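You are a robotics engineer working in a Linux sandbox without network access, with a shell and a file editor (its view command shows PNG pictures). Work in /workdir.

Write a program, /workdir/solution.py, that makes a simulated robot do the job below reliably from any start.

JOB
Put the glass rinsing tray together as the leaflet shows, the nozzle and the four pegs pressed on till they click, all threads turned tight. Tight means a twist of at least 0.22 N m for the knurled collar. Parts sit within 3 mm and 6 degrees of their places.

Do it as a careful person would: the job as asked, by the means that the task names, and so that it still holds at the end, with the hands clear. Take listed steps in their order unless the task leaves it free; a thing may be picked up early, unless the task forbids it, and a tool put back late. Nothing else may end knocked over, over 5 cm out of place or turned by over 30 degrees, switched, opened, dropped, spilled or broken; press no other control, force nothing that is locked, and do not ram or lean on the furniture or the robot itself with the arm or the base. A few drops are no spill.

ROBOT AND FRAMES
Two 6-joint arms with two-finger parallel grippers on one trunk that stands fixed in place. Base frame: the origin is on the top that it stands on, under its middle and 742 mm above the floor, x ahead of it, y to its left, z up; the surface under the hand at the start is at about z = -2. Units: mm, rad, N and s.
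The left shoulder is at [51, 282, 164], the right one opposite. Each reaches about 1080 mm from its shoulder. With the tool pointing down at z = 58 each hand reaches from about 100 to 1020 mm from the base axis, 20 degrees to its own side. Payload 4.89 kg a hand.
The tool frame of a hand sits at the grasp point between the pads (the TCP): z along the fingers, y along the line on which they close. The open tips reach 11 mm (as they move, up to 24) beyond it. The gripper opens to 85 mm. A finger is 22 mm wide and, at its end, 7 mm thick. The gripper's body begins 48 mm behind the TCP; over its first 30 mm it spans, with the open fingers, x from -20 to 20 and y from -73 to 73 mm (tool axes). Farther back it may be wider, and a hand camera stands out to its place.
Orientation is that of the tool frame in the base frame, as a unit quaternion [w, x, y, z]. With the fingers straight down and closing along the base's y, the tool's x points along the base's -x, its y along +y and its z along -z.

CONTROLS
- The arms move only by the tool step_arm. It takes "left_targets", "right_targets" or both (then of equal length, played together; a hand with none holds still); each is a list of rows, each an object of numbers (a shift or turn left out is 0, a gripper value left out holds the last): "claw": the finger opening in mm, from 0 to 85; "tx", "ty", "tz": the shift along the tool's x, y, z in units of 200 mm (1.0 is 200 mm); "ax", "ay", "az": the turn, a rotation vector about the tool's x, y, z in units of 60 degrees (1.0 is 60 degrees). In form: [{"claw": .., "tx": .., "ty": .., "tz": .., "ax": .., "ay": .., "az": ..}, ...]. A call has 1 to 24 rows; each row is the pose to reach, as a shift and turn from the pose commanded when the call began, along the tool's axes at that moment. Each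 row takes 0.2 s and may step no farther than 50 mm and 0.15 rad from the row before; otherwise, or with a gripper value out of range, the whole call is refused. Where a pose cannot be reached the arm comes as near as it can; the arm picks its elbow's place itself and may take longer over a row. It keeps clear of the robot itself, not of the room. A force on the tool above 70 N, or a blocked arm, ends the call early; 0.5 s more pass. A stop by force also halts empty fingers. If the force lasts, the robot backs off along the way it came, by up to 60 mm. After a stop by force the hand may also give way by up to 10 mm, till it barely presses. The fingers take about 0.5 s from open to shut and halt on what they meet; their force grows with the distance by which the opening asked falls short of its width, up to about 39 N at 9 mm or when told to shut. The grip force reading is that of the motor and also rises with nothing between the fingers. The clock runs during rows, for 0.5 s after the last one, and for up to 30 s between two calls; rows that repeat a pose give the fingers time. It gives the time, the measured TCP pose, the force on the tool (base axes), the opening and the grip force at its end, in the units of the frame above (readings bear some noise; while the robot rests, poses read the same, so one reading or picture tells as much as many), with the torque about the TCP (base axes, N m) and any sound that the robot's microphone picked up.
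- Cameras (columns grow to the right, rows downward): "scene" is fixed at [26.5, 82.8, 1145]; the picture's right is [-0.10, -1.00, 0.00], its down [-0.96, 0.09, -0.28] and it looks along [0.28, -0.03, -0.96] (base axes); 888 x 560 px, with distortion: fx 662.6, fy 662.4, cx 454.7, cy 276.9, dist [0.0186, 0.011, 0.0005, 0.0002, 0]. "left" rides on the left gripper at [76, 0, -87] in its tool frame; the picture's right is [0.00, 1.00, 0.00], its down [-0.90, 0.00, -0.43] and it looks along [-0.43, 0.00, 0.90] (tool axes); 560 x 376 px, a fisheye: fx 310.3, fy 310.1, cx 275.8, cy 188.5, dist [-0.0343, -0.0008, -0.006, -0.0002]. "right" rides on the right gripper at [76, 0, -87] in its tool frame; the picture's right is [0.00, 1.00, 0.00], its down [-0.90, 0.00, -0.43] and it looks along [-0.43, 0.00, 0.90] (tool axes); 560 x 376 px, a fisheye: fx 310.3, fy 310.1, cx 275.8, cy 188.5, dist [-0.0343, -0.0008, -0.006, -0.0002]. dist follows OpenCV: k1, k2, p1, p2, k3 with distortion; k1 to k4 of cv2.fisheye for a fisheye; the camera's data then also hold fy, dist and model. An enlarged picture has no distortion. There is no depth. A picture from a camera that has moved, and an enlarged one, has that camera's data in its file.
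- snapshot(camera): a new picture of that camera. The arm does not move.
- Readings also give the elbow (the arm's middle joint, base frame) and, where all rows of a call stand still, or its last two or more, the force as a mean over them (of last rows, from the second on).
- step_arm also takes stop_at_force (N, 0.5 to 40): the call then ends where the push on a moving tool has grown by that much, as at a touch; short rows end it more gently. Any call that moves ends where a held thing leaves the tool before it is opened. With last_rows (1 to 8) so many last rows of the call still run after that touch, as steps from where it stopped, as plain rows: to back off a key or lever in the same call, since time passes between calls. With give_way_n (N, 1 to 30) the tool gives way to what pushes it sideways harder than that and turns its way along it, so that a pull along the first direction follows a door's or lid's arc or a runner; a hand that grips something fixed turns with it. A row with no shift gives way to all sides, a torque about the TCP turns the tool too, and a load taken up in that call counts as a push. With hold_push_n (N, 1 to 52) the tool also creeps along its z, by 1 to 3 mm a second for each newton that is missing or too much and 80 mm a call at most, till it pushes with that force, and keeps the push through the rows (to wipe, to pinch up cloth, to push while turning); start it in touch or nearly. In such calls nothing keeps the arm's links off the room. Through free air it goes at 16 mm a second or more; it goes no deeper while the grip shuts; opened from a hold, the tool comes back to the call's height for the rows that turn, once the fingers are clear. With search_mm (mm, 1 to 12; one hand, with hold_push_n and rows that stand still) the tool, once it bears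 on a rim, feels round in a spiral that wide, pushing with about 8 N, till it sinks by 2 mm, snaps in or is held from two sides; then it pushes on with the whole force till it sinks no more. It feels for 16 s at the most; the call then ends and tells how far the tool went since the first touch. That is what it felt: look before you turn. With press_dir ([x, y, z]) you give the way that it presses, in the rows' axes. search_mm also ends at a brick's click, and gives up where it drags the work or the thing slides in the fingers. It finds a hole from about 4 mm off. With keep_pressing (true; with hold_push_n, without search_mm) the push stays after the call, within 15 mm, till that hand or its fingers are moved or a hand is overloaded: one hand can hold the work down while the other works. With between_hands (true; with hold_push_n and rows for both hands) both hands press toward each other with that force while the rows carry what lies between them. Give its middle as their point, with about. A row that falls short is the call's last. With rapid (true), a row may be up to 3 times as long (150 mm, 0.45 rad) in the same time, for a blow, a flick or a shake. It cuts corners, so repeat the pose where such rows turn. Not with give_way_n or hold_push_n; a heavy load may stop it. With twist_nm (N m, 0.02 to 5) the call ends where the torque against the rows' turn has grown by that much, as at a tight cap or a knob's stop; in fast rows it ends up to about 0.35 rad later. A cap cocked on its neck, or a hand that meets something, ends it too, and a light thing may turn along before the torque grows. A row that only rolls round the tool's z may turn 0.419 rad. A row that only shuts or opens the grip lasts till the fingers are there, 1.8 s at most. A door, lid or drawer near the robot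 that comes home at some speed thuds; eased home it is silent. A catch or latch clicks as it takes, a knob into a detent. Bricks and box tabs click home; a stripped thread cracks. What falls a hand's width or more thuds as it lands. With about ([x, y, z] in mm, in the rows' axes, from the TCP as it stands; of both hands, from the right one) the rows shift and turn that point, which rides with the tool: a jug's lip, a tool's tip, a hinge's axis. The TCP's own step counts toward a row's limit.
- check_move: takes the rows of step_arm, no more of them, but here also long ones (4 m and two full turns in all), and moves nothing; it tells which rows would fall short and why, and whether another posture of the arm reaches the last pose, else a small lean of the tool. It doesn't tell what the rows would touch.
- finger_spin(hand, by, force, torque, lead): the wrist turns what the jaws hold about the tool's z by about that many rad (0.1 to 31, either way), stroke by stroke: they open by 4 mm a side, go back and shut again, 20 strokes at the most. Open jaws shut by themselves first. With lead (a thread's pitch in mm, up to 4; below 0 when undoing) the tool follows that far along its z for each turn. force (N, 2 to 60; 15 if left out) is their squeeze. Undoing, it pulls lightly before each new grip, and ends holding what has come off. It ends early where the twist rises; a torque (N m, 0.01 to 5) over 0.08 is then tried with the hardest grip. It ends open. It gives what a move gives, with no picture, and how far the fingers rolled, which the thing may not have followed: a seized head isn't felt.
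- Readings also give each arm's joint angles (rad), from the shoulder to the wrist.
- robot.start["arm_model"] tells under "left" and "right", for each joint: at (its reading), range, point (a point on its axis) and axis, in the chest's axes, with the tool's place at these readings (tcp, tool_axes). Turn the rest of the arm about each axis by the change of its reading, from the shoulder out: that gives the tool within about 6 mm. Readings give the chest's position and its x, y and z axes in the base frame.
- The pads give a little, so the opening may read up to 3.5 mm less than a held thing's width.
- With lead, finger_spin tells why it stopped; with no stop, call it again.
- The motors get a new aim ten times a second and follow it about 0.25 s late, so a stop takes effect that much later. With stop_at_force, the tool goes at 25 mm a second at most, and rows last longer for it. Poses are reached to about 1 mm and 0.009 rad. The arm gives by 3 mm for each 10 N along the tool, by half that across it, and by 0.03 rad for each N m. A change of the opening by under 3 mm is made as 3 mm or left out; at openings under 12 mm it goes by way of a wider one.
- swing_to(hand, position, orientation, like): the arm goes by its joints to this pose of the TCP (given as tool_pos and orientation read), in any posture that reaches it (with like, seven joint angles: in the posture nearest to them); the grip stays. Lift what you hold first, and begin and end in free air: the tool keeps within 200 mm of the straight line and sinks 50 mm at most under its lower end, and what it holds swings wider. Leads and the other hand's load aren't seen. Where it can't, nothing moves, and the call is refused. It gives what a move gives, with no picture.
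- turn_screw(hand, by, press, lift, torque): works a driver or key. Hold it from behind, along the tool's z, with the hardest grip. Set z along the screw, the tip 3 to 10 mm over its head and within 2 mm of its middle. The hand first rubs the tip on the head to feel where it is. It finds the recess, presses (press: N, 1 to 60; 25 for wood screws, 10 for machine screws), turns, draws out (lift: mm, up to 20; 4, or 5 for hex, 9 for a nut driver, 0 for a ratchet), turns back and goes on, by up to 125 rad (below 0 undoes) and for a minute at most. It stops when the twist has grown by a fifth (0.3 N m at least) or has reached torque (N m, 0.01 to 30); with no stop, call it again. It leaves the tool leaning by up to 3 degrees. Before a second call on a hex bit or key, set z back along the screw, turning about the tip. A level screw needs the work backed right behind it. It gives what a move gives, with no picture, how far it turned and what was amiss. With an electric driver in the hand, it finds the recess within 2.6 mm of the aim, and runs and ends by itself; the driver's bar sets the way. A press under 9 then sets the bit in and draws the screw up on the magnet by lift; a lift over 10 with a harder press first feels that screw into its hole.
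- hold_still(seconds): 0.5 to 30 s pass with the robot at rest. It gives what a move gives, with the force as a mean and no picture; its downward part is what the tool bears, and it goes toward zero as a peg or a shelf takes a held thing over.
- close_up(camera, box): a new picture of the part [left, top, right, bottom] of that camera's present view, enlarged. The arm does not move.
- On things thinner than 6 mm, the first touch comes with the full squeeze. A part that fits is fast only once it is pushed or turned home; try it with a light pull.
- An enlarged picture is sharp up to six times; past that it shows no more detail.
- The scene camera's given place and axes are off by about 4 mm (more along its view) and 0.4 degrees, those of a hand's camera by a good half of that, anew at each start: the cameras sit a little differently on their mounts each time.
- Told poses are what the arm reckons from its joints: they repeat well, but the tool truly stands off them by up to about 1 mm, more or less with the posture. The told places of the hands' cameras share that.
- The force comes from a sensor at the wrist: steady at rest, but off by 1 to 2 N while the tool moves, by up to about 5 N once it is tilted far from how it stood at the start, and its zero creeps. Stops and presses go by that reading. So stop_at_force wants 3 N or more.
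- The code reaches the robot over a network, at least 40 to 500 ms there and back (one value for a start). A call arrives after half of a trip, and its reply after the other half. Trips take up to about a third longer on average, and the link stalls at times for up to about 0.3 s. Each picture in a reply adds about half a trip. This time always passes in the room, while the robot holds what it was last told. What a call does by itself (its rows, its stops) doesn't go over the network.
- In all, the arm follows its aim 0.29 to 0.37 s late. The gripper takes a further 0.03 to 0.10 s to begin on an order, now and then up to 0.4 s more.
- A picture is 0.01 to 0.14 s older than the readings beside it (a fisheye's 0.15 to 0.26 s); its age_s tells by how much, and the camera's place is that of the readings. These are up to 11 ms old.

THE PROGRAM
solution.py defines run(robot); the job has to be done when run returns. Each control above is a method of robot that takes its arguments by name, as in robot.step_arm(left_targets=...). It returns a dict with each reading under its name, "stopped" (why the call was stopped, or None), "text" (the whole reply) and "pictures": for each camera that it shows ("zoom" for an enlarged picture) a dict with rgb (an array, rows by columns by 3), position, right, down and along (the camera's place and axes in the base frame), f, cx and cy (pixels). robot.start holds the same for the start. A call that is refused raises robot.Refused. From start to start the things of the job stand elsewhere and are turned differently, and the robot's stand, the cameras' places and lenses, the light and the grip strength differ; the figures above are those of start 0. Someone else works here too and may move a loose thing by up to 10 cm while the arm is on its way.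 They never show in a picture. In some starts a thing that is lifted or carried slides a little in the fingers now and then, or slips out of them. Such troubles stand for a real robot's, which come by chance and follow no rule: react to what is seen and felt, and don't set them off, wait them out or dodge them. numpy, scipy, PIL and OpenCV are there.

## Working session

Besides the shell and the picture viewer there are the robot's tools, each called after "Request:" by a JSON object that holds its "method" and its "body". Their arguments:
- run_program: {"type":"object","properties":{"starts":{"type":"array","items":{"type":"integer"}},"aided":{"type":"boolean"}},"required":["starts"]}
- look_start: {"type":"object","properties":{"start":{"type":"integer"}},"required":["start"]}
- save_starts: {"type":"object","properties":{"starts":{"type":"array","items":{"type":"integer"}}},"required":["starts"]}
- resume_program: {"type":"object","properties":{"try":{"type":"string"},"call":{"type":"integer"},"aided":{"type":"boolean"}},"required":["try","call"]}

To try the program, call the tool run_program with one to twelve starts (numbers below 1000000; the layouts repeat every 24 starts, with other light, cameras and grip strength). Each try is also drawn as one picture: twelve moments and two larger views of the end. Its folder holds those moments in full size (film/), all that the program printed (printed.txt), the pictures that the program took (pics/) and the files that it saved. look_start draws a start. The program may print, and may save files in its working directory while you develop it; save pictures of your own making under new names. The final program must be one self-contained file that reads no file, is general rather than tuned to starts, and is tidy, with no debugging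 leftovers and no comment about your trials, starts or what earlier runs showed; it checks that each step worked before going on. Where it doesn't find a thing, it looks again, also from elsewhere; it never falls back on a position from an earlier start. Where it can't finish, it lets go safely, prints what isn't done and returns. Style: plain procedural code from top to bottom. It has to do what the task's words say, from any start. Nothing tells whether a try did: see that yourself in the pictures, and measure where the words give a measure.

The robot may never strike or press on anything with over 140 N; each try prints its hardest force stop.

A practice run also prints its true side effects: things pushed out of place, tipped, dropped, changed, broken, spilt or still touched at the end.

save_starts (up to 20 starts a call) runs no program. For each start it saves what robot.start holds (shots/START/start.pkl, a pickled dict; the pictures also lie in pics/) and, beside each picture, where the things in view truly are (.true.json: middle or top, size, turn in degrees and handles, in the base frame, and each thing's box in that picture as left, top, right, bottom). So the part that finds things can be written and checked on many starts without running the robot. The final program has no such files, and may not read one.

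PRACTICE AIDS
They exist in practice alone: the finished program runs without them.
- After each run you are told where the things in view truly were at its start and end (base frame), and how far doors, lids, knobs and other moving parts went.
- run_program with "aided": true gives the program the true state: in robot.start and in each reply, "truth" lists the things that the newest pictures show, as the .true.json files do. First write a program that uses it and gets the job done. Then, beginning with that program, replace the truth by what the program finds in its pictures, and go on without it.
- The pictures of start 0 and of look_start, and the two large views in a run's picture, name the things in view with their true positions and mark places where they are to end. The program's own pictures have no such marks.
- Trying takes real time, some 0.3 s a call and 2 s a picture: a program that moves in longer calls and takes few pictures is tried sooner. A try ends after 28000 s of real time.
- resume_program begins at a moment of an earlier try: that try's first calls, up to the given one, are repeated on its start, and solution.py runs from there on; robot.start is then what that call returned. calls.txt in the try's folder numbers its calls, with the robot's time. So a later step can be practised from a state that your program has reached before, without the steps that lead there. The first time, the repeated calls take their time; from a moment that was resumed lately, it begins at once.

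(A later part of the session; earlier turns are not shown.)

```bash
cd /workdir && diff -r src dev/src_032 && echo same && cat src/30_arm.py src/40_move.py
```

```text
same

# ---------------------------------------------------------------- the arms
# Joints are rows of six angles. The arms and hands are covered with balls (x, y, z, radius) to keep them clear.

SIDE = {'left': 1.0, 'right': -1.0}
OTHER = {'left': 'right', 'right': 'left'}
SHOULDER = np.array([60.0, 420.0, 164.0])
UPPER_ARM, FOREARM, WRIST_SIDE, WRIST_LINK, TOOL_LENGTH = 425.0, 392.0, 134.0, 100.0, 242.0
JOINT_LOW = np.array([-2.9, -1.3, 0.3, -1.0, 0.3, -3.0])
JOINT_HIGH = np.array([2.9, 1.8, 2.74, 4.6, 2.84, 3.0])
CAMERA_PLACE = np.array([76.0, 0.0, -87.0])
CAMERA_AXES = np.array([[0, 1, 0], [-0.90264, 0, -0.43040], [-0.43040, 0, 0.90264]]).T
WIDE_OPEN = 85.0
# The number of the ball that stands for the upper arm's end below the shoulder.
HEEL = 5
# Postures for the idle arm; the later ones turn its shoulder away from things that lie by its foot.
PARKS = [np.array([swing, -0.25, 0.9, 0.65, np.pi / 2, 0.0]) for swing in (-0.6, 0.0, -1.4, 0.8, 1.6, 2.3)]


def hand_axes(yaw, lean):
    """Fingers down, closing along the turned y; a lean above 0 tips the wrist away from the camera's side."""
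    return turn(Z * yaw) @ np.diag([-1.0, 1.0, -1.0]) @ turn(Y * lean)


def tip_reach(opening):
    """How far the finger tips stand beyond the TCP."""
    return np.sqrt(57.5 ** 2 - (opening / 2 - 5.5) ** 2) - 33.0


def forward(hand, joints):
    """The tool's positions and axes, and the arm's balls from its foot to its wrist."""
    s, q = SIDE[hand], np.atleast_2d(joints).T[..., None]
    ahead, inward = np.cos(q[0]) * X - s * np.sin(q[0]) * Y, -np.sin(q[0]) * X - s * np.cos(q[0]) * Y
    shoulder = SHOULDER * [1, s, 1] + 0 * ahead
    upper = UPPER_ARM * (np.sin(q[1]) * ahead + np.cos(q[1]) * Z)
    fore = FOREARM * (np.sin(q[1] + q[2]) * ahead + np.cos(q[1] + q[2]) * Z)
    elbow, wrist, pitch = shoulder + upper, shoulder + upper + fore, q[1] + q[2] - q[3]
    link = np.cos(pitch) * ahead - np.sin(pitch) * Z
    z = np.cos(q[4]) * inward - np.sin(q[4]) * (np.sin(pitch) * ahead + np.cos(pitch) * Z)
    x = s * np.sin(q[5]) * np.cross(z, link) - np.cos(q[5]) * link
    balls = ([(shoulder - 130 * Z, 70), (shoulder - 90 * Z, 90)] + [(shoulder + d * inward, 72) for d in (0, 70, 138)]
             + [(shoulder + 138 * inward + t * upper, r)
                for t, r in ((-.137, 59), (.18, 64), (.34, 54), (.5, 54), (.66, 54), (.82, 64), (1.137, 54))]
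             + [(elbow + d * inward, 72) for d in (138, 70, 7)]
             + [(elbow + 7 * inward + t * fore, 49) for t in (-.14, .2, .33, .46, .6, .73, .86)]
             + [(wrist + d * inward, r) for d, r in ((-5, 50), (45, 50), (90, 50), (WRIST_SIDE, 50), (170, 38))]
             + [(wrist + WRIST_SIDE * inward + 50 * link, 47), (wrist + 7 * inward + 0.1 * fore, 52)])
    return (wrist + WRIST_SIDE * inward + WRIST_LINK * link + TOOL_LENGTH * z, np.stack([x, np.cross(z, x), z], -1),
            np.stack([np.hstack([centre, r + 0 * q[0]]) for centre, r in balls], 1))


def inverse(hand, poses):
    """The joints for each pose, elbow up; a row of NaN where it is out of reach."""
    s = SIDE[hand]
    position, axes = np.array([p[0] for p in poses]), np.array([p[1] for p in poses])
    x, z = axes[..., 0], axes[..., 2]
    w = position - TOOL_LENGTH * z - SHOULDER * [1, s, 1]
    with np.errstate(invalid='ignore', divide='ignore'):
        q0 = -s * heading(w.T) - np.arcsin(WRIST_SIDE / length(w[:, :2]))
        c, n = np.cos(q0)[:, None], np.sin(q0)[:, None]
        ahead, inward = c * X - s * n * Y, -n * X - s * c * Y
        q4 = np.arccos((z * inward).sum(1))
        pitch = np.arctan2(-(z * ahead).sum(1), -z[:, 2])
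        link = np.cos(pitch)[:, None] * ahead - np.sin(pitch)[:, None] * Z
        w = w - WRIST_SIDE * inward - WRIST_LINK * link
        q2 = np.arccos((length(w) ** 2 - UPPER_ARM ** 2 - FOREARM ** 2) / (2 * UPPER_ARM * FOREARM))
        bend = np.arctan2(FOREARM * np.sin(q2), UPPER_ARM + FOREARM * np.cos(q2))
        q1 = np.arctan2((w * ahead).sum(1), w[:, 2]) - bend
        q5 = np.arctan2(s * (x * np.cross(z, link)).sum(1), -(x * link).sum(1))
    joints = np.stack([q0, q1, q2, q1 + q2 - pitch, q4, q5], 1)
    joints[~np.all((joints > JOINT_LOW) & (joints < JOINT_HIGH), 1)] = np.nan
    return joints


def hand_balls(opening):
    """In the tool's frame: first five for the wrist, then the gripper's body and camera, then the fingers."""
    tip, y = tip_reach(opening), opening / 2
    finger = np.array([(0, 40 + opening / 7, -70, 24), (0, y / 2 + 32, tip / 2 - 59, 21)]
                      + [(x, y + 14, tip - 48, 16) for x in (-5, 5)]
                      + [(x, y + 6, tip - d, 8) for x in (-5, 5) for d in (19, 29)]
                      + [(x, y + 3.5, tip - d, 4) for x in (-7.5, 0, 7.5) for d in (4, 11)])
    body = [(0, 0, z, 39) for z in (-297, -270, -240, -200, -160, -125)]
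    return np.vstack([body, [(0, 0, -70, 26), (81, 0, -99, 24), (55, 0, -118, 14), (-43, 0, -105, 22)],
                      finger, finger * [1, -1, 1, 1]])


def finger_blocks(opening):
    """The fingers in the tool's frame, for what they hide from the camera."""
    tip = tip_reach(opening)
    return np.array([block(0, s * (opening / 2 + out), tip - back, tip - front, half_x, half_y) for s in (-1, 1)
                     for out, back, front, half_x, half_y in ((3.5, 38, -1.5, 12.5, 5), (8, 38, 10, 12.5, 6),
                                                              (16, 90, 36, 20, 18))])


def load_balls(kind, pose):
    """Balls that fill a carried thing's outline, given its pose in the tool's frame."""
    balls = []
    for x, y, z, half_x, half_y, half_z, radius in SHAPES[kind]['blocks']:
        r = min(half_z, half_x + radius, 12.0)
        if half_x:
            rim = rectangle(0, half_x - r, half_y - r, 0, 5)
        else:
            rim = ring(0, radius - r, count=int(radius - r) // 2 + 1)
        balls += [np.c_[to_base(pose, rim[:, :3] + [x, y, height]), np.full(len(rim), r)]
                  for height in np.linspace(z - half_z + r, z + half_z - r, int(np.ceil(half_z / r)))]
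    return np.vstack(balls)


def moved_balls(pose, balls):
    return np.c_[to_base(pose, balls[:, :3]), balls[:, 3]]


def robot_balls(hand, joints, in_tool):
    """The arm's balls and those that ride on the tool, in the base frame, for each row of joints."""
    position, axes, arm = forward(hand, joints)
    centres = position[:, None] + in_tool[:, :3] @ np.swapaxes(axes, 1, 2)
    return arm, np.concatenate([centres, 0 * centres[..., :1] + in_tool[:, 3:]], -1)


def gap_between(a, b):
    return (length(a[:, :, None, :3] - b[:, None, :, :3]) - a[:, :, None, 3] - b[:, None, :, 3]).min((1, 2))


def clearance(hand, joints, in_tool, obstacles, other_joints=None):
    """For each row of joints, the room to spare toward the obstacles (the table first) and toward both arms.

    The heel needs hardly any room, as its way is known well.
    """
    gaps = np.full(len(joints), -1000.0)
    reached = ~np.isnan(joints[:, 0])
    if reached.any():
        arm, tool = robot_balls(hand, joints[reached], in_tool)
        whole = np.concatenate([arm[:, HEEL + 1:] + [0, 0, 0, 8], tool], 1)
        heel, up_to_elbow, forearm, from_wrist_on = arm[:, [HEEL]], arm[:, :10], arm[:, 16:23], whole[:, 15:]
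        parts = [gap_to_obstacles(whole, obstacles), 10 * gap_to_obstacles(heel, obstacles[1:]),
                 gap_between(from_wrist_on, up_to_elbow) - 19, gap_between(tool[:, 5:], forearm) - 5]
        if other_joints is not None:
            other = np.concatenate(robot_balls(OTHER[hand], other_joints, hand_balls(WIDE_OPEN)), 1)
            parts.append(gap_between(whole, other[:, other[0, :, 3] > 7]) - 38)
        gaps[reached] = np.min(parts, 0)
    return gaps


def joint_path(hand, start, goal, step):
    """Joints along the straight way, so fine that no part of the arm goes much over step."""
    balls = np.concatenate(robot_balls(hand, np.linspace(start, goal, 6), hand_balls(WIDE_OPEN)), 1)
    return np.linspace(start, goal, int(5 * length(np.diff(balls, axis=0)).max() / step) + 3)


def is_clear(hand, start, goal, margin, scene):
    """Whether the straight way keeps the margin; it may be narrower only close to a narrow end."""
    room = clearance(hand, joint_path(hand, start, goal, 20), *scene)
    ramp = 2.0 * np.arange(len(room)) - 3
    return np.all(room >= np.minimum(margin, np.minimum(room[0] + ramp, room[-1] + ramp[::-1])))


def plan_path(hand, start, goal, margin, scene):
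    """The corners of the shortest clear way from start to goal over postures picked by chance, or None."""
    if is_clear(hand, start, goal, margin, scene):
        return [start, goal]
    shifts = [*np.outer([40, 90, 160], Z), *(RANDOM.normal(size=(36, 3)) + Z / 2) * np.geomspace(30, 250, 36)[:, None]]
    midway = zip(*forward(hand, np.linspace(start, goal, 4))[:2])
    vias = inverse(hand, [shifted(pose, shift) for pose in midway for shift in shifts])
    nodes = np.vstack([start, goal, vias[clearance(hand, vias, *scene) > margin + 2]])
    costs = length((nodes[:, None] - nodes) * [1, 1, 1, 0.5, 0.5, 0.2]) + 0.05
    costs[0, 1] = costs[1, 0] = np.inf
    for _ in range(400):
        total, onward = dijkstra(costs, indices=1, return_predecessors=True)
        if np.isinf(total[0]):
            break
        route = [0]
        while route[-1] != 1:
            route.append(onward[route[-1]])
        blocked = [(a, b) for a, b in zip(route, route[1:]) if not is_clear(hand, nodes[a], nodes[b], margin, scene)]
        if not blocked:
            return list(nodes[route])
        for a, b in blocked:
            costs[a, b] = costs[b, a] = np.inf
            costs[[a, b]] += 0.2
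    return None

# ---------------------------------------------------------------- moving
# job holds all that is known: the robot, its last readings, the things, the room, and what a hand carries.
# A step that doesn't work raises RuntimeError; the caller lets go, looks again and tries anew.

CAMERA_POST = [(upright(0, 0, 0), np.array([block(0, 0, -20, 70, radius=66), block(-25, 0, 60, 130, 115, 32)])),
               ((100 * Z, turn(Y * -0.23)), np.array([block(0, 0, 0, 1200, radius=28)]))]
OVER_ALL_THINGS = 95.0


def call(job, control, **arguments):
    reply = getattr(job['robot'], control)(**arguments)
    job['now'] = {**job['now'], **reply}
    job['clicked'] |= any(sound in str(reply.get('heard')) for sound in ('snap', 'click'))
    log_call(job, control, arguments, reply)  #D
    return reply


def joints_of(job, hand):
    return np.delete(job['now'][hand + '_joint angles'], 2)


def tool_pose(job, hand):
    quaternion = np.roll(job['now'][hand + '_orientation'], -1)
    return np.array(job['now'][hand + '_tool_pos'], float), Rotation.from_quat(quaternion).as_matrix()


def opening_of(job, hand):
    return float(np.clip(job['now'][hand + '_gripper_width'], 0, WIDE_OPEN))


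def level(z):
    return upright(0, 0, z), np.array([block(0, 0, -500, 0, 3000, 3000)])


def obstacles_of(job, without=(), floor=0.0):
    """The table (raised by floor), the room, and all things but the named ones and the one that is carried."""
    skipped = [id(thing) for thing in without]
    if job['table_corners'] is None:
        floor = OVER_ALL_THINGS
    return [level(job['table'] + floor), *CAMERA_POST, *job['room']] + [
        (thing['pose'], SHAPES[thing['kind']]['blocks']) for thing in job['things']
        if thing['pose'] is not None and not thing['hand'] and id(thing) not in skipped]


def carried_by(job, hand):
    return next((thing for thing in job['things'] if thing['hand'] == hand), None)


def rows_to(job, hand, poses):
    back = invert(tool_pose(job, hand))
    steps = [compose(back, pose) for pose in poses]
    return [dict(zip(('tx', 'ty', 'tz', 'ax', 'ay', 'az'), np.r_[shift / 200, turn_of(axes) * 3 / np.pi].tolist()))
            for shift, axes in steps]


def follow(job, hand, poses, **options):
    """Takes the tool through the poses; tells whether it went through all without a stop."""
    for batch in (poses[i:i + 20] for i in range(0, len(poses), 20)):
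        rows = rows_to(job, hand, batch)
        if dropped(job, hand, rows, options): return False  #D
        reply = call(job, 'step_arm', **{hand + '_targets': rows}, **options)
        if reply['stopped']:
            return False
        if 'out of reach' in reply['text'] and length(tool_pose(job, hand)[0] - batch[-1][0]) > 2:
            raise RuntimeError('the arm fell short of its aim')
    return True


def move(job, hand, goal, step=30.0, **options):
    """Goes straight to the pose, by step mm a row."""
    position, axes = tool_pose(job, hand)
    shift, spin = goal[0] - position, turn_of(goal[1] @ axes.T)
    count = int(max(length(shift) / step, length(spin) / 0.12)) + 1
    poses = [(position + shift * t, turn(spin * t) @ axes) for t in np.arange(1, count + 1) / count]
    return follow(job, hand, poses, **options)


def set_opening(job, hand, opening):
    call(job, 'step_arm', **{hand + '_targets': [{'claw': float(opening)}] * 3})
    return opening_of(job, hand)


def travel(job, hand, goal):
    """Takes the arm to these joints, round all that is known to be in the way."""
    if np.isnan(goal[0]):
        raise RuntimeError('the pose is out of reach')
    in_tool, load = hand_balls(opening_of(job, hand)), carried_by(job, hand)
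    if load:
        in_tool = np.vstack([in_tool, load_balls(load['kind'], load['hold'])])
    start, scene = joints_of(job, hand), (in_tool, obstacles_of(job, floor=40), joints_of(job, OTHER[hand]))
    for margin in (min(12 + 6 * job['failures'], 30), 8, 3):
        path = plan_path(hand, start, goal, margin, scene)
        if path:
            break
    else:
        raise RuntimeError('there is no clear way for the arm')
    fine = list(zip(*forward(hand, np.vstack([joint_path(hand, a, b, 8) for a, b in zip(path, path[1:])]))[:2]))
    poses, pace = [tool_pose(job, hand)], 0.6 if load else 1.0
    for pose, following in zip(fine, fine[1:]):
        shift, spin = following[0] - poses[-1][0], turn_of(following[1] @ poses[-1][1].T)
        if length(shift) > 44 * pace or length(spin) > 0.13 * pace:
            poses.append(pose)
    if not follow(job, hand, poses[1:] + fine[-1:]):
        raise RuntimeError('the arm stopped on its way: %s' % job['now']['stopped'])


def travel_to(job, hand, pose):
    travel(job, hand, inverse(hand, [pose])[0])


def can_swing(job, hand, goals):
    """For each row of joints, whether the arm gets there without its heel meeting a tall thing by its foot."""
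    ways = np.linspace(joints_of(job, hand), goals, 40, axis=1)
    heels = forward(hand, ways.reshape(-1, 6))[2][:, HEEL].reshape(-1, 40, 4)
    return gap_to_obstacles(heels, obstacles_of(job)[1:]) > 0.5


def parks_of(job, hand):
    return [rest for rest, free in zip(PARKS, can_swing(job, hand, PARKS)) if free] or PARKS


def park(job, hand, rest):
    if length((joints_of(job, hand) - rest)[:5]) > 0.05:
        travel(job, hand, rest)


def make_room(job, hand, rest=None):
    """Parks the other arm, and first this one if it is in the way."""
    rest = parks_of(job, OTHER[hand])[0] if rest is None else rest
    if clearance(OTHER[hand], rest[None], hand_balls(WIDE_OPEN), [], joints_of(job, hand)) < 15:
        park(job, hand, parks_of(job, hand)[0])
    park(job, OTHER[hand], rest)


# ---------------------------------------------------------------- taking pictures

SLANTS = (-0.25, 0.0, 0.25, 0.5, 0.75)


def corrected(told, error):
    """A hand camera's pose from the told one and from how it sits on its mount (shift and turn, in the tool's axes)."""
    tool = told[1] @ CAMERA_AXES.T
    return told[0] + tool @ error[:3], tool @ turn(error[3:]) @ CAMERA_AXES


def look(job, hand, middle, radius):
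    """An enlarged picture, by that hand's camera, of what lies within the radius of the point."""
    call(job, 'hold_still', seconds=0.5)
    tool = tool_pose(job, hand)
    lens = job['lenses'][hand]
    q = to_local(compose(tool, (CAMERA_PLACE, CAMERA_AXES)), middle)
    flat = (q[:2] + radius * np.array([[-1, 0], [1, 0], [0, -1], [0, 1]])) / max(q[2], 20.0)
    matrix = np.array([[lens['f'], 0, lens['cx']], [0, lens['fy'], lens['cy']], [0, 0, 1]])
    pixels = cv2.fisheye.distortPoints(flat[None], matrix, np.array(lens['dist'], float))[0]
    size = np.array(lens['rgb'].shape[1::-1])
    low = np.clip(pixels.min(0), 0, size - 50)
    picture = call(job, 'close_up', camera=hand, box=np.r_[low, np.clip(pixels.max(0), low + 50, size)].tolist())
    picture = picture['pictures']['zoom']
    axes = np.stack([picture['right'], picture['down'], picture['along']], 1)
    told = np.array(picture['position'], float), turn(turn_of(axes))
    view = dict(rgb=np.ascontiguousarray(picture['rgb']), f=picture['f'], centre=np.r_[picture['cx'], picture['cy']],
                hand=hand, told=told, pose=corrected(told, job['camera_error'][hand]),
                screens=[(tool, finger_blocks(opening_of(job, hand)))], layers={})
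    log_view(job, view)  #D
    return view


def viewpoints(job, hand, target, distance, slants):
    """Clear postures from which the camera sees the target, as (joints, slant); a slant of 0 looks straight down."""
    aim = CAMERA_AXES @ unit(np.array([0, -0.14, 1]))
    ways = [(yaw, slant) for yaw in np.radians(np.arange(0, 360, 20)) for slant in slants]
    axes = [hand_axes(yaw, np.arcsin(-aim[0]) - slant) for yaw, slant in ways]
    joints = inverse(hand, [(target - a @ (distance * aim + CAMERA_PLACE), a) for a in axes])
    in_tool, other = hand_balls(WIDE_OPEN), joints_of(job, OTHER[hand])
    room = clearance(hand, joints, in_tool, obstacles_of(job, floor=40), other)
    found = []
    for i in np.flatnonzero((room > 15) & can_swing(job, hand, joints)):
        sight = np.c_[target - np.outer(np.linspace(10, distance, 12), axes[i] @ aim), np.full(12, 15.0)][None]
        arms = np.concatenate([forward(hand, joints[i])[2], forward(OTHER[hand], other)[2]], 1)
        if gap_between(sight, arms) > 0 and gap_to_obstacles(sight, CAMERA_POST) > 0:
            found.append((joints[i], ways[i][1]))
    return found


def look_from_above(job, hand, target, radius, variety=0.0):
    """Looks down on the target; with variety, from a side picked by chance. Gives one view or none."""
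    options = viewpoints(job, hand, target, 150 + 1.5 * radius, SLANTS)
    if not options:
        return []
    now, variety = joints_of(job, hand), variety + 2 * job['failures']
    costs = [4 * abs(slant - 0.2) + length(joints - now) + variety * RANDOM.random() for joints, slant in options]
    travel(job, hand, options[np.argmin(costs)][0])
    return [look(job, hand, target, radius)]


def look_round(job, hand, target, radius, count, options):
    """Looks at the target from so many of the viewpoints at the most, as unlike each other as may be."""
    axes, chosen = forward(hand, [option[0] for option in options])[1].reshape(-1, 9), [RANDOM.integers(len(options))]
    while len(chosen) < count:
        chosen.append(length(axes[:, None] - axes[chosen]).min(1).argmax())
    views = []
    for joints in sorted((options[i][0] for i in set(chosen)), key=lambda joints: joints[5]):
        travel(job, hand, joints)
        views.append(look(job, hand, target, radius))
    return views
```

```bash
cd /workdir && cat src/60_plan.py src/90_run.py src/05_debug.py
```

```text
# ---------------------------------------------------------------- planning how a part is taken and brought

# A grip is the width between the pads, and the heights on the part between which they lie. A second one is a makeshift.
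GRIPS = {'stem': [(12, 26, 48)], 'strainer': [(12, 10.5, 21), (30, 1.5, 8)], 'seal': [(26, 1.5, 8)],
         'collar': [(42, 7, 25)], 'star': [(24, 8.3, 14)], 'nozzle': [(18, 2.5, 17)],
         'grid': [(6, 31, 46), (36, 31, 46)], 'peg': [(24, 2.5, 17), (17, 45, 62)]}
# The angles in degrees between the hand and the axis of a part that stands or lies, and how awkward each is.
LEANS = {0: 0, 15: 1.5, -15: 2.5, 30: 3, -30: 4, 45: 4.5}
SIDE_LEANS = {-42: 0, -34: 0.5, -50: 1, 56: 1.5, 66: 2, -66: 2.5, 94: 4, -94: 4, 80: 4.5, -80: 4.5, 110: 5, -110: 5,
              125: 6, -125: 6, 136: 7, -140: 7}
YAWS = np.radians(np.arange(0, 360, 15))
PLAY, TIGHT_PLAY = 18.0, 7.0
APPROACH = 55.0
RISE = 100.0
LOFT = 10.0


def grasp_on(kind, grip, lean, tilt, walled):
    """The tool's pose in the part's frame that puts most of the pads on it; None if that is too little.

    The finger tips keep off what the part rests on with this tilt, off what it will stand on and, if walled, off its
    far side.
    """
    width, low, high = grip
    axes, side = hand_axes(0, np.radians(lean)), np.copysign(1, lean) * X
    up = np.sin(np.radians(tilt)) * side + np.cos(np.radians(tilt)) * Z
    floors = ([(Z, low)] * (abs(lean) < 70) + [(up, lowest_of(kind, up) + 2)] * (tilt > 0)
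              + [(side, 2 - width / 2)] * walled)
    tips = low * Z + np.mgrid[-20:20:0.5, 0:1, -10:30:0.5].reshape(3, -1).T
    for normal, height in floors:
        tips = tips[tips @ normal - 11 * abs(axes[:, 0] @ normal) > height - 0.1]
    touched = (np.outer(np.linspace(low, high, 12), Z) - tips[:, None]) @ axes
    cover = np.clip(np.minimum(11 - np.abs(touched[..., 0]), -touched[..., 2]), 0, 8)
    if cover.max(initial=0) < 2:
        return None
    tip = tips[np.argmax(cover.mean(1) - 0.01 * length(tips - Z * (low + high) / 2))]
    return tip - tip_reach(width) * axes[:, 2], axes


def endwise_grasps(kind, up, lean, aside):
    """The tool's poses that take a lying part by its two ends, for when it has rolled against something."""
    height = SHAPES[kind]['height']
    outward, across, _ = turn(Z * (heading(up) + lean)).T
    room = min(0, height * up[2]) - lowest_of(kind, up) - 2.5 + aside * across @ up - 11 * abs(across @ up)
    position = Z * height / 2 + aside * across + (tip_reach(height) - min(room, 10)) * outward
    return [(position, np.stack([-way * across, way * Z, -outward], 1)) for way in (-1, 1) if room > 2.5]


def grasp_families(kind, pose):
    """The ways to grip a part as it rests, as (cost, width, grasps); those grasps differ only by its symmetry."""
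    tilt, families = 0 if is_upright(pose) else float(tilt_of(pose)), []
    for (rank, grip), (lean, cost) in product(enumerate(GRIPS[kind]), (SIDE_LEANS if tilt else LEANS).items()):
        yaws = YAWS[6 - 6 * rank::12] if kind == 'grid' else YAWS
        if 0 < tilt < 150:
            yaws = [heading(pose[1][2]) + np.pi * (lean < 0)]
        for walled, extra in [(True, 0)] if tilt else [(False, 0), (True, 8)]:
            grasp = grasp_on(kind, grip, lean, tilt, walled)
            grasps = [compose(upright(0, 0, 0, yaw), grasp) for yaw in yaws if grasp]
            families.append((5 * rank + cost + extra, grip[0], grasps))
    height, blocks = SHAPES[kind]['height'], SHAPES[kind]['blocks']
    if 0 < tilt < 150:
        families += [(9 + 2 * abs(lean) + abs(aside) / 4, height, endwise_grasps(kind, pose[1][2], lean, aside))
                     for lean, aside in product((0, -0.45, 0.45), (0, -5, 5, -8.5, 8.5))]
    return [(cost, width, grasps) for cost, width, grasps in families
            if grasps and gap_to_obstacles(hand_balls(width + 3)[None], [(invert(grasps[0]), blocks)]) > -1.5]


def tool_at(place, grasp):
    """The tool's pose with the part at the place; one that is laid on its side is rolled so the hand is above it."""
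    roll = heading(-place[1][2]) - heading(grasp[1][:, 2]) if tilt_of(place) > 10 else 0
    return compose(compose(place, upright(0, 0, 0, roll)), grasp)


def backed_off(pose, distance):
    return shifted(pose, -distance * pose[1][:, 2])


def released(width):
    return min(width + 12, WIDE_OPEN)


def effort(job, hand, poses, opening, obstacles, other_joints, rise):
    """For each pose of the tool, how hard it is to reach and to leave again upward; infinite where it can't be done."""
    in_tool = hand_balls(opening)
    joints = inverse(hand, poses)
    room = np.where(clearance(hand, joints, in_tool, obstacles, other_joints) > 0, 100.0, -1.0)
    ways = [[shifted(pose, Z * up) for pose in poses] for up in (14, 35, 0.7 * rise, rise)]
    for way in ways + [[backed_off(pose, APPROACH) for pose in poses]]:
        free = room > 0
        room[free] = np.minimum(room[free], clearance(hand, inverse(hand, way)[free], in_tool, obstacles, other_joints))
    room[room > 0] *= can_swing(job, hand, joints[room > 0])
    return np.where(room > 0.5, 20 / np.clip(room, 1.5, 14) + 0.15 * np.abs(joints[:, 5])
                    + 0.3 * np.abs(joints[:, 4] - np.pi / 2) + 0.5 * np.abs(joints[:, 2] - 2.0), np.inf)


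def plan_transfer(job, thing, places):
    """The easiest way to bring a part to one of the places; its cost is infinite if there is none."""
    kind, pose, variety = thing['kind'], thing['pose'], max(job['failures'] - 1, 0)
    obstacles, options = obstacles_of(job, [thing]), []
    lifted = load_balls(kind, shifted(pose, Z * RISE))[None]
    teams = [(hand, rank, other) for hand in SIDE for rank, other in enumerate(parks_of(job, OTHER[hand]))
             if gap_between(lifted, forward(OTHER[hand], other)[2][:, 3:]) > 0]
    for (cost, width, grasps), (play, extra) in product(grasp_families(kind, pose), ((PLAY, 0), (TIGHT_PLAY, 5))):
        opening = min(width + play, WIDE_OPEN)
        hands = np.array([moved_balls(compose(pose, grasp), hand_balls(opening)) for grasp in grasps])
        fitting = gap_to_obstacles(hands, obstacles) > 0
        options += [(cost + extra + 0.7 * rank + variety * RANDOM.random(), hand, other, width, opening,
                     [grasp for grasp, fits in zip(grasps, fitting) if fits])
                    for hand, rank, other in teams if places and fitting.any()]
    plan = dict(cost=np.inf)
    for cost, hand, other, width, opening, grasps in sorted(options, key=lambda option: option[0]):
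        if cost + 2.8 > plan['cost']:
            break
        taking = effort(job, hand, [compose(pose, grasp) for grasp in grasps], opening, obstacles, other, 70)
        taking += variety * RANDOM.random(len(grasps))
        grasp, cost = grasps[taking.argmin()], cost + taking.min()
        if cost < plan['cost']:
            goals = [tool_at(place, grasp) for place in places]
            total = cost + effort(job, hand, goals, released(width), obstacles, other, RISE)
            if total.min() < plan['cost']:
                plan = dict(cost=total.min(), hand=hand, other=other, grasp=grasp, width=width, opening=opening,
                            place=places[total.argmin()], thing=thing)
    log('plan', kind, *list(plan.values())[:6])  #D
    return plan


def cheapest(plans):
    return min(plans, key=lambda plan: plan['cost'])


def handy_places(job, thing, tilt):
    """Places just over the table, near the part and away from lost ones, where with this tilt it is easy to take."""
    kind, size, obstacles = thing['kind'], SHAPES[thing['kind']]['size'], obstacles_of(job, [thing])
    spots = [np.array([x, y, job['table'] + LOFT]) for x, y in product(range(150, 600, 40), range(-560, 561, 40))
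             if cv2.pointPolygonTest(job['table_corners'], (x, y), True) > 90
             and length(SHOULDER[:2] - (x, abs(y))) > 220
             and all(length(lost['lost_at'][:2] - (x, y)) > size + 80 for lost in missing(job))]
    spots = sorted((spot for spot in spots if gap_to_obstacles(np.r_[spot, size][None, None], obstacles[1:]) > 20),
                   key=lambda spot: length(spot - middle_of(kind, thing['pose'])))
    if not spots:
        return []
    places = [resting(kind, *spot, yaw, tilt) for spot in spots for yaw in YAWS[::2]]
    _, width, grasps = grasp_families(kind, resting(kind, 0, 0, 0, 0, tilt))[0]
    poses = [compose(place, grasps[0]) for place in places]
    costs = np.min([effort(job, hand, poses, width + PLAY + 16, obstacles, PARKS[0], RISE) for hand in SIDE], 0)
    return [places[i] for i in np.argsort(costs + np.linspace(0, 1.5, len(costs)))[:120] if np.isfinite(costs[i])]


def plan_detour(job, things):
    """The easiest way to lay one of the parts where it is better to take; a toppled one is turned toward standing."""
    kind, tilt = things[0]['kind'], tilt_of(things[0]['pose'])
    nearest = min(TILTS[kind], key=lambda rest: abs(rest - tilt))
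    for goal in dict.fromkeys([nearest if TILTS[kind][0] else max(nearest - 90, 0), nearest]):
        plan = cheapest(plan_transfer(job, thing, handy_places(job, thing, goal)) for thing in things)
        if np.isfinite(plan['cost']):
            break
    return dict(plan, seat=None)


# ---------------------------------------------------------------- the job

# The parts in the leaflet's order, each with its seat in the pan.
STEPS = ([('stem', BOSS_X, 0, 12), ('strainer', DRAIN_X, 0, 12), ('seal', BOSS_X, 0, 34), ('collar', BOSS_X, 0, 23),
          ('star', BOSS_X, 0, 58.5), ('nozzle', BOSS_X, 0, 72.7)]
         + [('grid', x, 0, 12) for x in GRID_X] + [('peg', x, y, 40) for x, y in POSTS])
HOLLOW = ('star', 'grid')
MOST_TRIES, MOST_FAILURES_IN_A_ROW = 50, 8


def steps_left(job):
    return [step for step in STEPS if not any(
        thing['kind'] == step[0] and thing['fast'] and sits_at(job, thing, step[1:]) for thing in job['things'])]


def next_step(job):
    """Of like parts, one whose seat is by an arm's foot goes in last, as that arm can't swing past a peg there."""
    steps = steps_left(job)
    alike = [step for step in steps if step[0] == steps[0][0]]
    seats = to_base(first(job, 'pan')['pose'], np.array([step[1:] for step in alike]))
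    return alike[np.argmax([min(length(SHOULDER[:2] - (x, abs(y))), 230) for x, y, _ in seats])]


def fallen_into_pan(job):
    pan = first(job, 'pan')['pose']
    return [thing for thing in job['things'] if thing['kind'] in GRIPS and thing['base'] is None
            and np.all(np.abs(to_local(pan, middle_of(thing['kind'], thing['pose']))[:2]) < (160, 80))]


def plan_step(job, kind, spot):
    """Picks a part, first one that has fallen into the pan, and the way to bring it to the seat or a better place."""
    pan = first(job, 'pan')['pose']
    loose = [thing for thing in job['things'] if thing['kind'] == kind and thing['base'] != 'pan']
    for things in filter(None, (fallen_into_pan(job)[:1], loose)):
        yaws = YAWS[::{'grid': 12, 'star': 4}.get(kind, 1)] if things[0]['kind'] == kind else []
        places = [compose(pan, upright(*spot, yaw)) for yaw in yaws]
        plan = cheapest(plan_transfer(job, thing, places) for thing in things)
        toppled = TILTS[kind][0] == 0 and not is_upright(things[0]['pose'])
        awkward = plan['cost'] > (7 + job['failures'] if kind == 'peg' else 30) or plan['width'] != GRIPS[kind][0][0]
        if toppled or awkward:
            detour = plan_detour(job, things)
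            if np.isfinite(detour['cost']):
                return detour
        if np.isfinite(plan['cost']):
            return dict(plan, seat=compose(invert(pan), plan['place']))
    lose(job, loose[0], loose[0]['pose'][0])
    raise RuntimeError('no hand can bring the %s' % kind)


def sits_at(job, thing, spot):
    """Whether the part is on this seat, be it set there or fallen there."""
    if thing['base'] == 'pan':
        return length(thing['seat'][0] - spot) < 10
    position, axes = compose(invert(first(job, 'pan')['pose']), thing['pose'])
    return length((position - spot)[:2]) < 4 and position[2] < FITS[thing['kind']][2] + 2 and axes[2, 2] > 0.98


def fetch(job, plan):
    """Takes the plan's part if it and the pan are still where they were; tells whether they are."""
    hand = plan['hand']
    make_room(job, hand, plan['other'])
    set_opening(job, hand, WIDE_OPEN)
    in_place = all(check_from_above(job, hand, thing) for thing in (first(job, 'pan'), stand_of(job, plan['thing'])))
    if in_place:
        take(job, plan)
    return in_place


def bring(job, kind, spot):
    """Finds a part of this kind and sets it on the seat, unless one is there; gives the part."""
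    pan = first(job, 'pan')
    for _ in range(8):
        find_missing(job)
        for thing in job['things']:
            if thing['kind'] == kind and sits_at(job, thing, spot):
                thing.update(base='pan', seat=upright(*spot, heading(thing['pose'][1][:, 0] @ pan['pose'][1])))
                set_pose(job, pan, pan['pose'])
                return thing
        plan = plan_step(job, kind, spot)
        if fetch(job, plan):
            if plan['seat'] is not None:
                insert(job, plan['thing'], plan['seat'])
                return plan['thing']
            put_down(job, plan['thing'], plan['place'])
    raise RuntimeError('the %s could not be taken' % kind)


def inspect(job, thing):
    """Makes sure by eye that a part which was only set in has stayed on its seat."""
    kind, pan = thing['kind'], first(job, 'pan')
    hand = min(SIDE, key=lambda hand: length(tool_pose(job, hand)[0] - thing['pose'][0]))
    set_opening(job, hand, WIDE_OPEN)
    for variety in (0, 6, 6):
        check_from_above(job, hand, pan, variety)
        view = look(job, hand, middle_of(kind, thing['pose']), SHAPES[kind]['size'] + 30)
        if confirm(job, [view], thing, spread_of(thing, 1)):
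            if kind == 'grid':
                thing['seat'] = compose(invert(pan['pose']), thing['pose'])
            return
    lose(job, thing, thing['pose'][0])
    raise RuntimeError('the %s is not seen on its seat' % kind)


def build_in(job, kind, spot):
    thing = bring(job, kind, spot)
    if kind == 'collar':
        tighten(job, thing)
    elif kind in ('seal', 'nozzle', 'peg'):
        press_home(job, thing)
    else:
        inspect(job, thing)
    if kind == 'nozzle':
        straighten(job, thing)
    thing['fast'], job['clicked'] = True, False
    log_error(job, 'BUILT', kind, compose(first(job, 'pan')['pose'], upright(*spot)))  #D
    log_state(job, 'built ' + kind)  #D


def recover(job):
    """After something went wrong: lifts both hands clear, and lays down what they still hold."""
    for hand in SIDE:
        thing, pose = carried_by(job, hand), tool_pose(job, hand)
        if thing and not is_gripping(job, hand):
            lose(job, thing, pose[0])
        elif not thing and is_gripping(job, hand):
            set_opening(job, hand, min(opening_of(job, hand) + 14, WIDE_OPEN))
        if pose[0][2] < job['table'] + 150:
            move(job, hand, shifted(pose, 60 * Z), step=5, stop_at_force=20)
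    for hand in SIDE:
        thing = carried_by(job, hand)
        if thing:
            lay_aside(job, thing)


def can_lift(job, thing):
    """Whether a thing is a loose part, or a star or grid that is only laid in and has nothing on it."""
    if thing['base'] is None:
        return thing['kind'] in GRIPS and thing['pose'] is not None
    offsets = [other['seat'][0] - thing['seat'][0] for other in job['things'] if other['base'] == 'pan']
    return thing['kind'] in HOLLOW and not any(abs(x) < 10 and z > 5 for x, _, z in offsets)


def uncover(job, lost):
    """Lays aside the nearest part under or against which a missing one may have rolled."""
    point = np.r_[lost['lost_at'][:2], job['table'] + 20, 0][None, None]
    gaps = [(gap_to_obstacles(point, [(thing['pose'], SHAPES[thing['kind']]['blocks'])], 300)[0], thing)
            for thing in job['things'] if can_lift(job, thing)]
    for gap, thing in sorted(gaps, key=lambda item: (item[1]['lifted'], item[0])):
        if gap < (300 if thing['kind'] in HOLLOW else 40):
            plan = plan_detour(job, [thing])
            if np.isfinite(plan['cost']) and fetch(job, plan):
                thing['lifted'] += 1
                return put_down(job, thing, plan['place'])


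def run(robot):
    job = new_job(robot)
    job = load_job(robot) or job  #D
    del STEPS[_LAST_STEP:]  #D
    for _ in range(MOST_TRIES):
        if not steps_left(job) or job['failures'] == MOST_FAILURES_IN_A_ROW:
            break
        try:
            if job['failures']:
                recover(job)
            if not job['known']:
                get_to_know(job)
            elif job['failures'] > 2 and missing(job):
                uncover(job, missing(job)[0])
            step = next_step(job)
            build_in(job, step[0], step[1:])
            job['failures'] = 0
        except (RuntimeError, ValueError, robot.Refused) as trouble:
            print('At the %s: %s' % (steps_left(job)[0][0], trouble))
            log('TROUBLE', steps_left(job)[0][0], trouble)  #D
            log_state(job, 'trouble')  #D
            job['failures'] += 1
            if job['failures'] > _MOST_FAILURES: break  #D
    undone = ', '.join(step[0] for step in steps_left(job))
    print('Not done: ' + undone if undone else 'The tray is put together.')
    try:
        recover(job)
        for hand in sorted(SIDE, key=lambda hand: tool_pose(job, hand)[0][2]):
            park(job, hand, parks_of(job, hand)[0])
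    except (RuntimeError, ValueError, robot.Refused) as trouble:
        print('While taking the hands away: %s' % trouble)
import pickle as _pk, time as _tm, os as _os  #D
_LOG = {'n': 0, 'v': 0, 't0': _tm.time()}  #D
def _fmt(a):  #D
    import numpy as np  #D
    if isinstance(a, tuple) and len(a) == 2 and getattr(a[1], 'shape', 0) == (3, 3):  #D
        return '%s ax%s yaw%.1f' % (np.round(a[0], 2).tolist(), np.round(a[1][:, 2], 3).tolist(), np.degrees(np.arctan2(a[1][1, 0], a[1][0, 0])))  #D
    if isinstance(a, (np.ndarray, float, np.floating)):  #D
        return str(np.round(a, 2).tolist())  #D
    return str(a)  #D
def log(*a):  #D
    open('log.txt', 'a').write('[%d v%d %ds] ' % (_LOG['n'], _LOG['v'], _tm.time() - _LOG['t0']) + ' '.join(_fmt(x) for x in a) + '\n')  #D
def log_call(job, control, arguments, reply):  #D
    _LOG['n'] += 1  #D
    known = ('clock', 'stop', 'head pan', 'left_', 'right_', 'chest', 'left joints allow', 'right joints allow')  #D
    extra = [l for l in reply['text'].split('\n') if not l.startswith(known) and 'times; it has' not in l]  #D
    h = arguments.get('hand') or ('left' if 'left_targets' in arguments else 'right' if 'right_targets' in arguments else None)  #D
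    if h:  #D
        log('   .', control, h, len(arguments.get(h + '_targets', [])), {k: v for k, v in arguments.items() if 'targets' not in k and k != 'hand'} or '', reply.get(h + '_tool_pos'), 'F', reply.get(h + '_force'), 'T', reply.get(h + '_torque'), 'w', reply.get(h + '_gripper_width'), reply.get(h + '_finger_force'))  #D
    if extra or reply['stopped']:  #D
        log('   !', reply['stopped'], '|', ' ; '.join(extra))  #D
def log_view(job, view):  #D
    _LOG['v'] += 1  #D
    import cv2  #D
    v = dict(view, rgb=cv2.imencode('.jpg', view['rgb'], [cv2.IMWRITE_JPEG_QUALITY, 97, cv2.IMWRITE_JPEG_SAMPLING_FACTOR, cv2.IMWRITE_JPEG_SAMPLING_FACTOR_444])[1], truth=job['now'].get('truth'), n=_LOG['n'], table=job['table'])  #D
    _pk.dump(v, open('views.pkl', 'ab'))  #D
_NAMES = {'rinser pan': 'pan', 'drain strainer': 'strainer', 'valve stem': 'stem', 'red seal': 'seal', 'black rinser star': 'star', 'drip grid': 'grid', 'knurled collar': 'collar', 'spray nozzle': 'nozzle', 'blue glass peg': 'peg', 'stem holder': 'holder'}  #D
def log_error(job, what, kind, pose, *more):  #D
    import numpy as np  #D
    m = middle_of(kind, pose)  #D
    T = [t for t in job['now'].get('truth') or [] if _NAMES.get(t['name']) == kind]  #D
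    t = min(T, key=lambda t: length(m - t['centre'])) if T else None  #D
    log(what, kind, pose, *more, *(['ERR', np.round(m - t['centre'], 1), 'tilt', t['tilt'], 'yaw', t['yaw']] if t else []))  #D
def log_state(job, name):  #D
    _pk.dump({k: v for k, v in job.items() if k not in ('robot', 'now', 'green')}, open('job_%d.pkl' % _LOG['n'], 'wb'))  #D
    log('=====', name)  #D
_RESUME, _LAST_STEP, _MOST_FAILURES = None, 12, 2  #D
def load_job(robot):  #D
    import glob  #D
    if _RESUME:  #D
        job = _pk.load(open('/workdir/runs/%s/job_%d.pkl' % _RESUME, 'rb'))  #D
        job.update(robot=robot, now=robot.start, failures=0); _LOG['n'] = _RESUME[1]  #D
        for t in job['things']: t.setdefault('lost_at', job.get('lost_at')); t.setdefault('lost_when', 0); t.setdefault('lifted', 0)  #D
        return job  #D
import random as _rn  #D
_DROP = {'rows': None, 'p': 0.0, 'kinds': '', 'done': set()}  #D
def arm_drop(job, thing):  #D
    step = sum(t['fast'] for t in job['things'])  #D
    _DROP['rows'] = None  #D
    if step not in _DROP['done'] and (not _DROP['kinds'] or thing['kind'] in _DROP['kinds']):  #D
        _DROP['done'].add(step)  #D
        if _rn.random() < _DROP['p']:  #D
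            _DROP['rows'] = int(2 + _rn.expovariate(1 / 12))  #D
def dropped(job, hand, rows, options):  #D
    thing = carried_by(job, hand)  #D
    if not thing or _DROP['rows'] is None:  #D
        return False  #D
    k = _DROP['rows']  #D
    _DROP['rows'] = k - len(rows) if k >= len(rows) else None  #D
    if k >= len(rows):  #D
        return False  #D
    call(job, 'step_arm', **{hand + '_targets': rows[:k] + [dict(r, claw=thing['width'] + 6.0) for r in rows[k:k + 3]]}, **options)  #D
    set_opening(job, hand, max(thing['width'] - (4 if thing['kind'] == 'seal' else 12), 0))  #D
    log('TEST DROP', thing['kind'], held_pose(job, thing))  #D
    return True  #D
```

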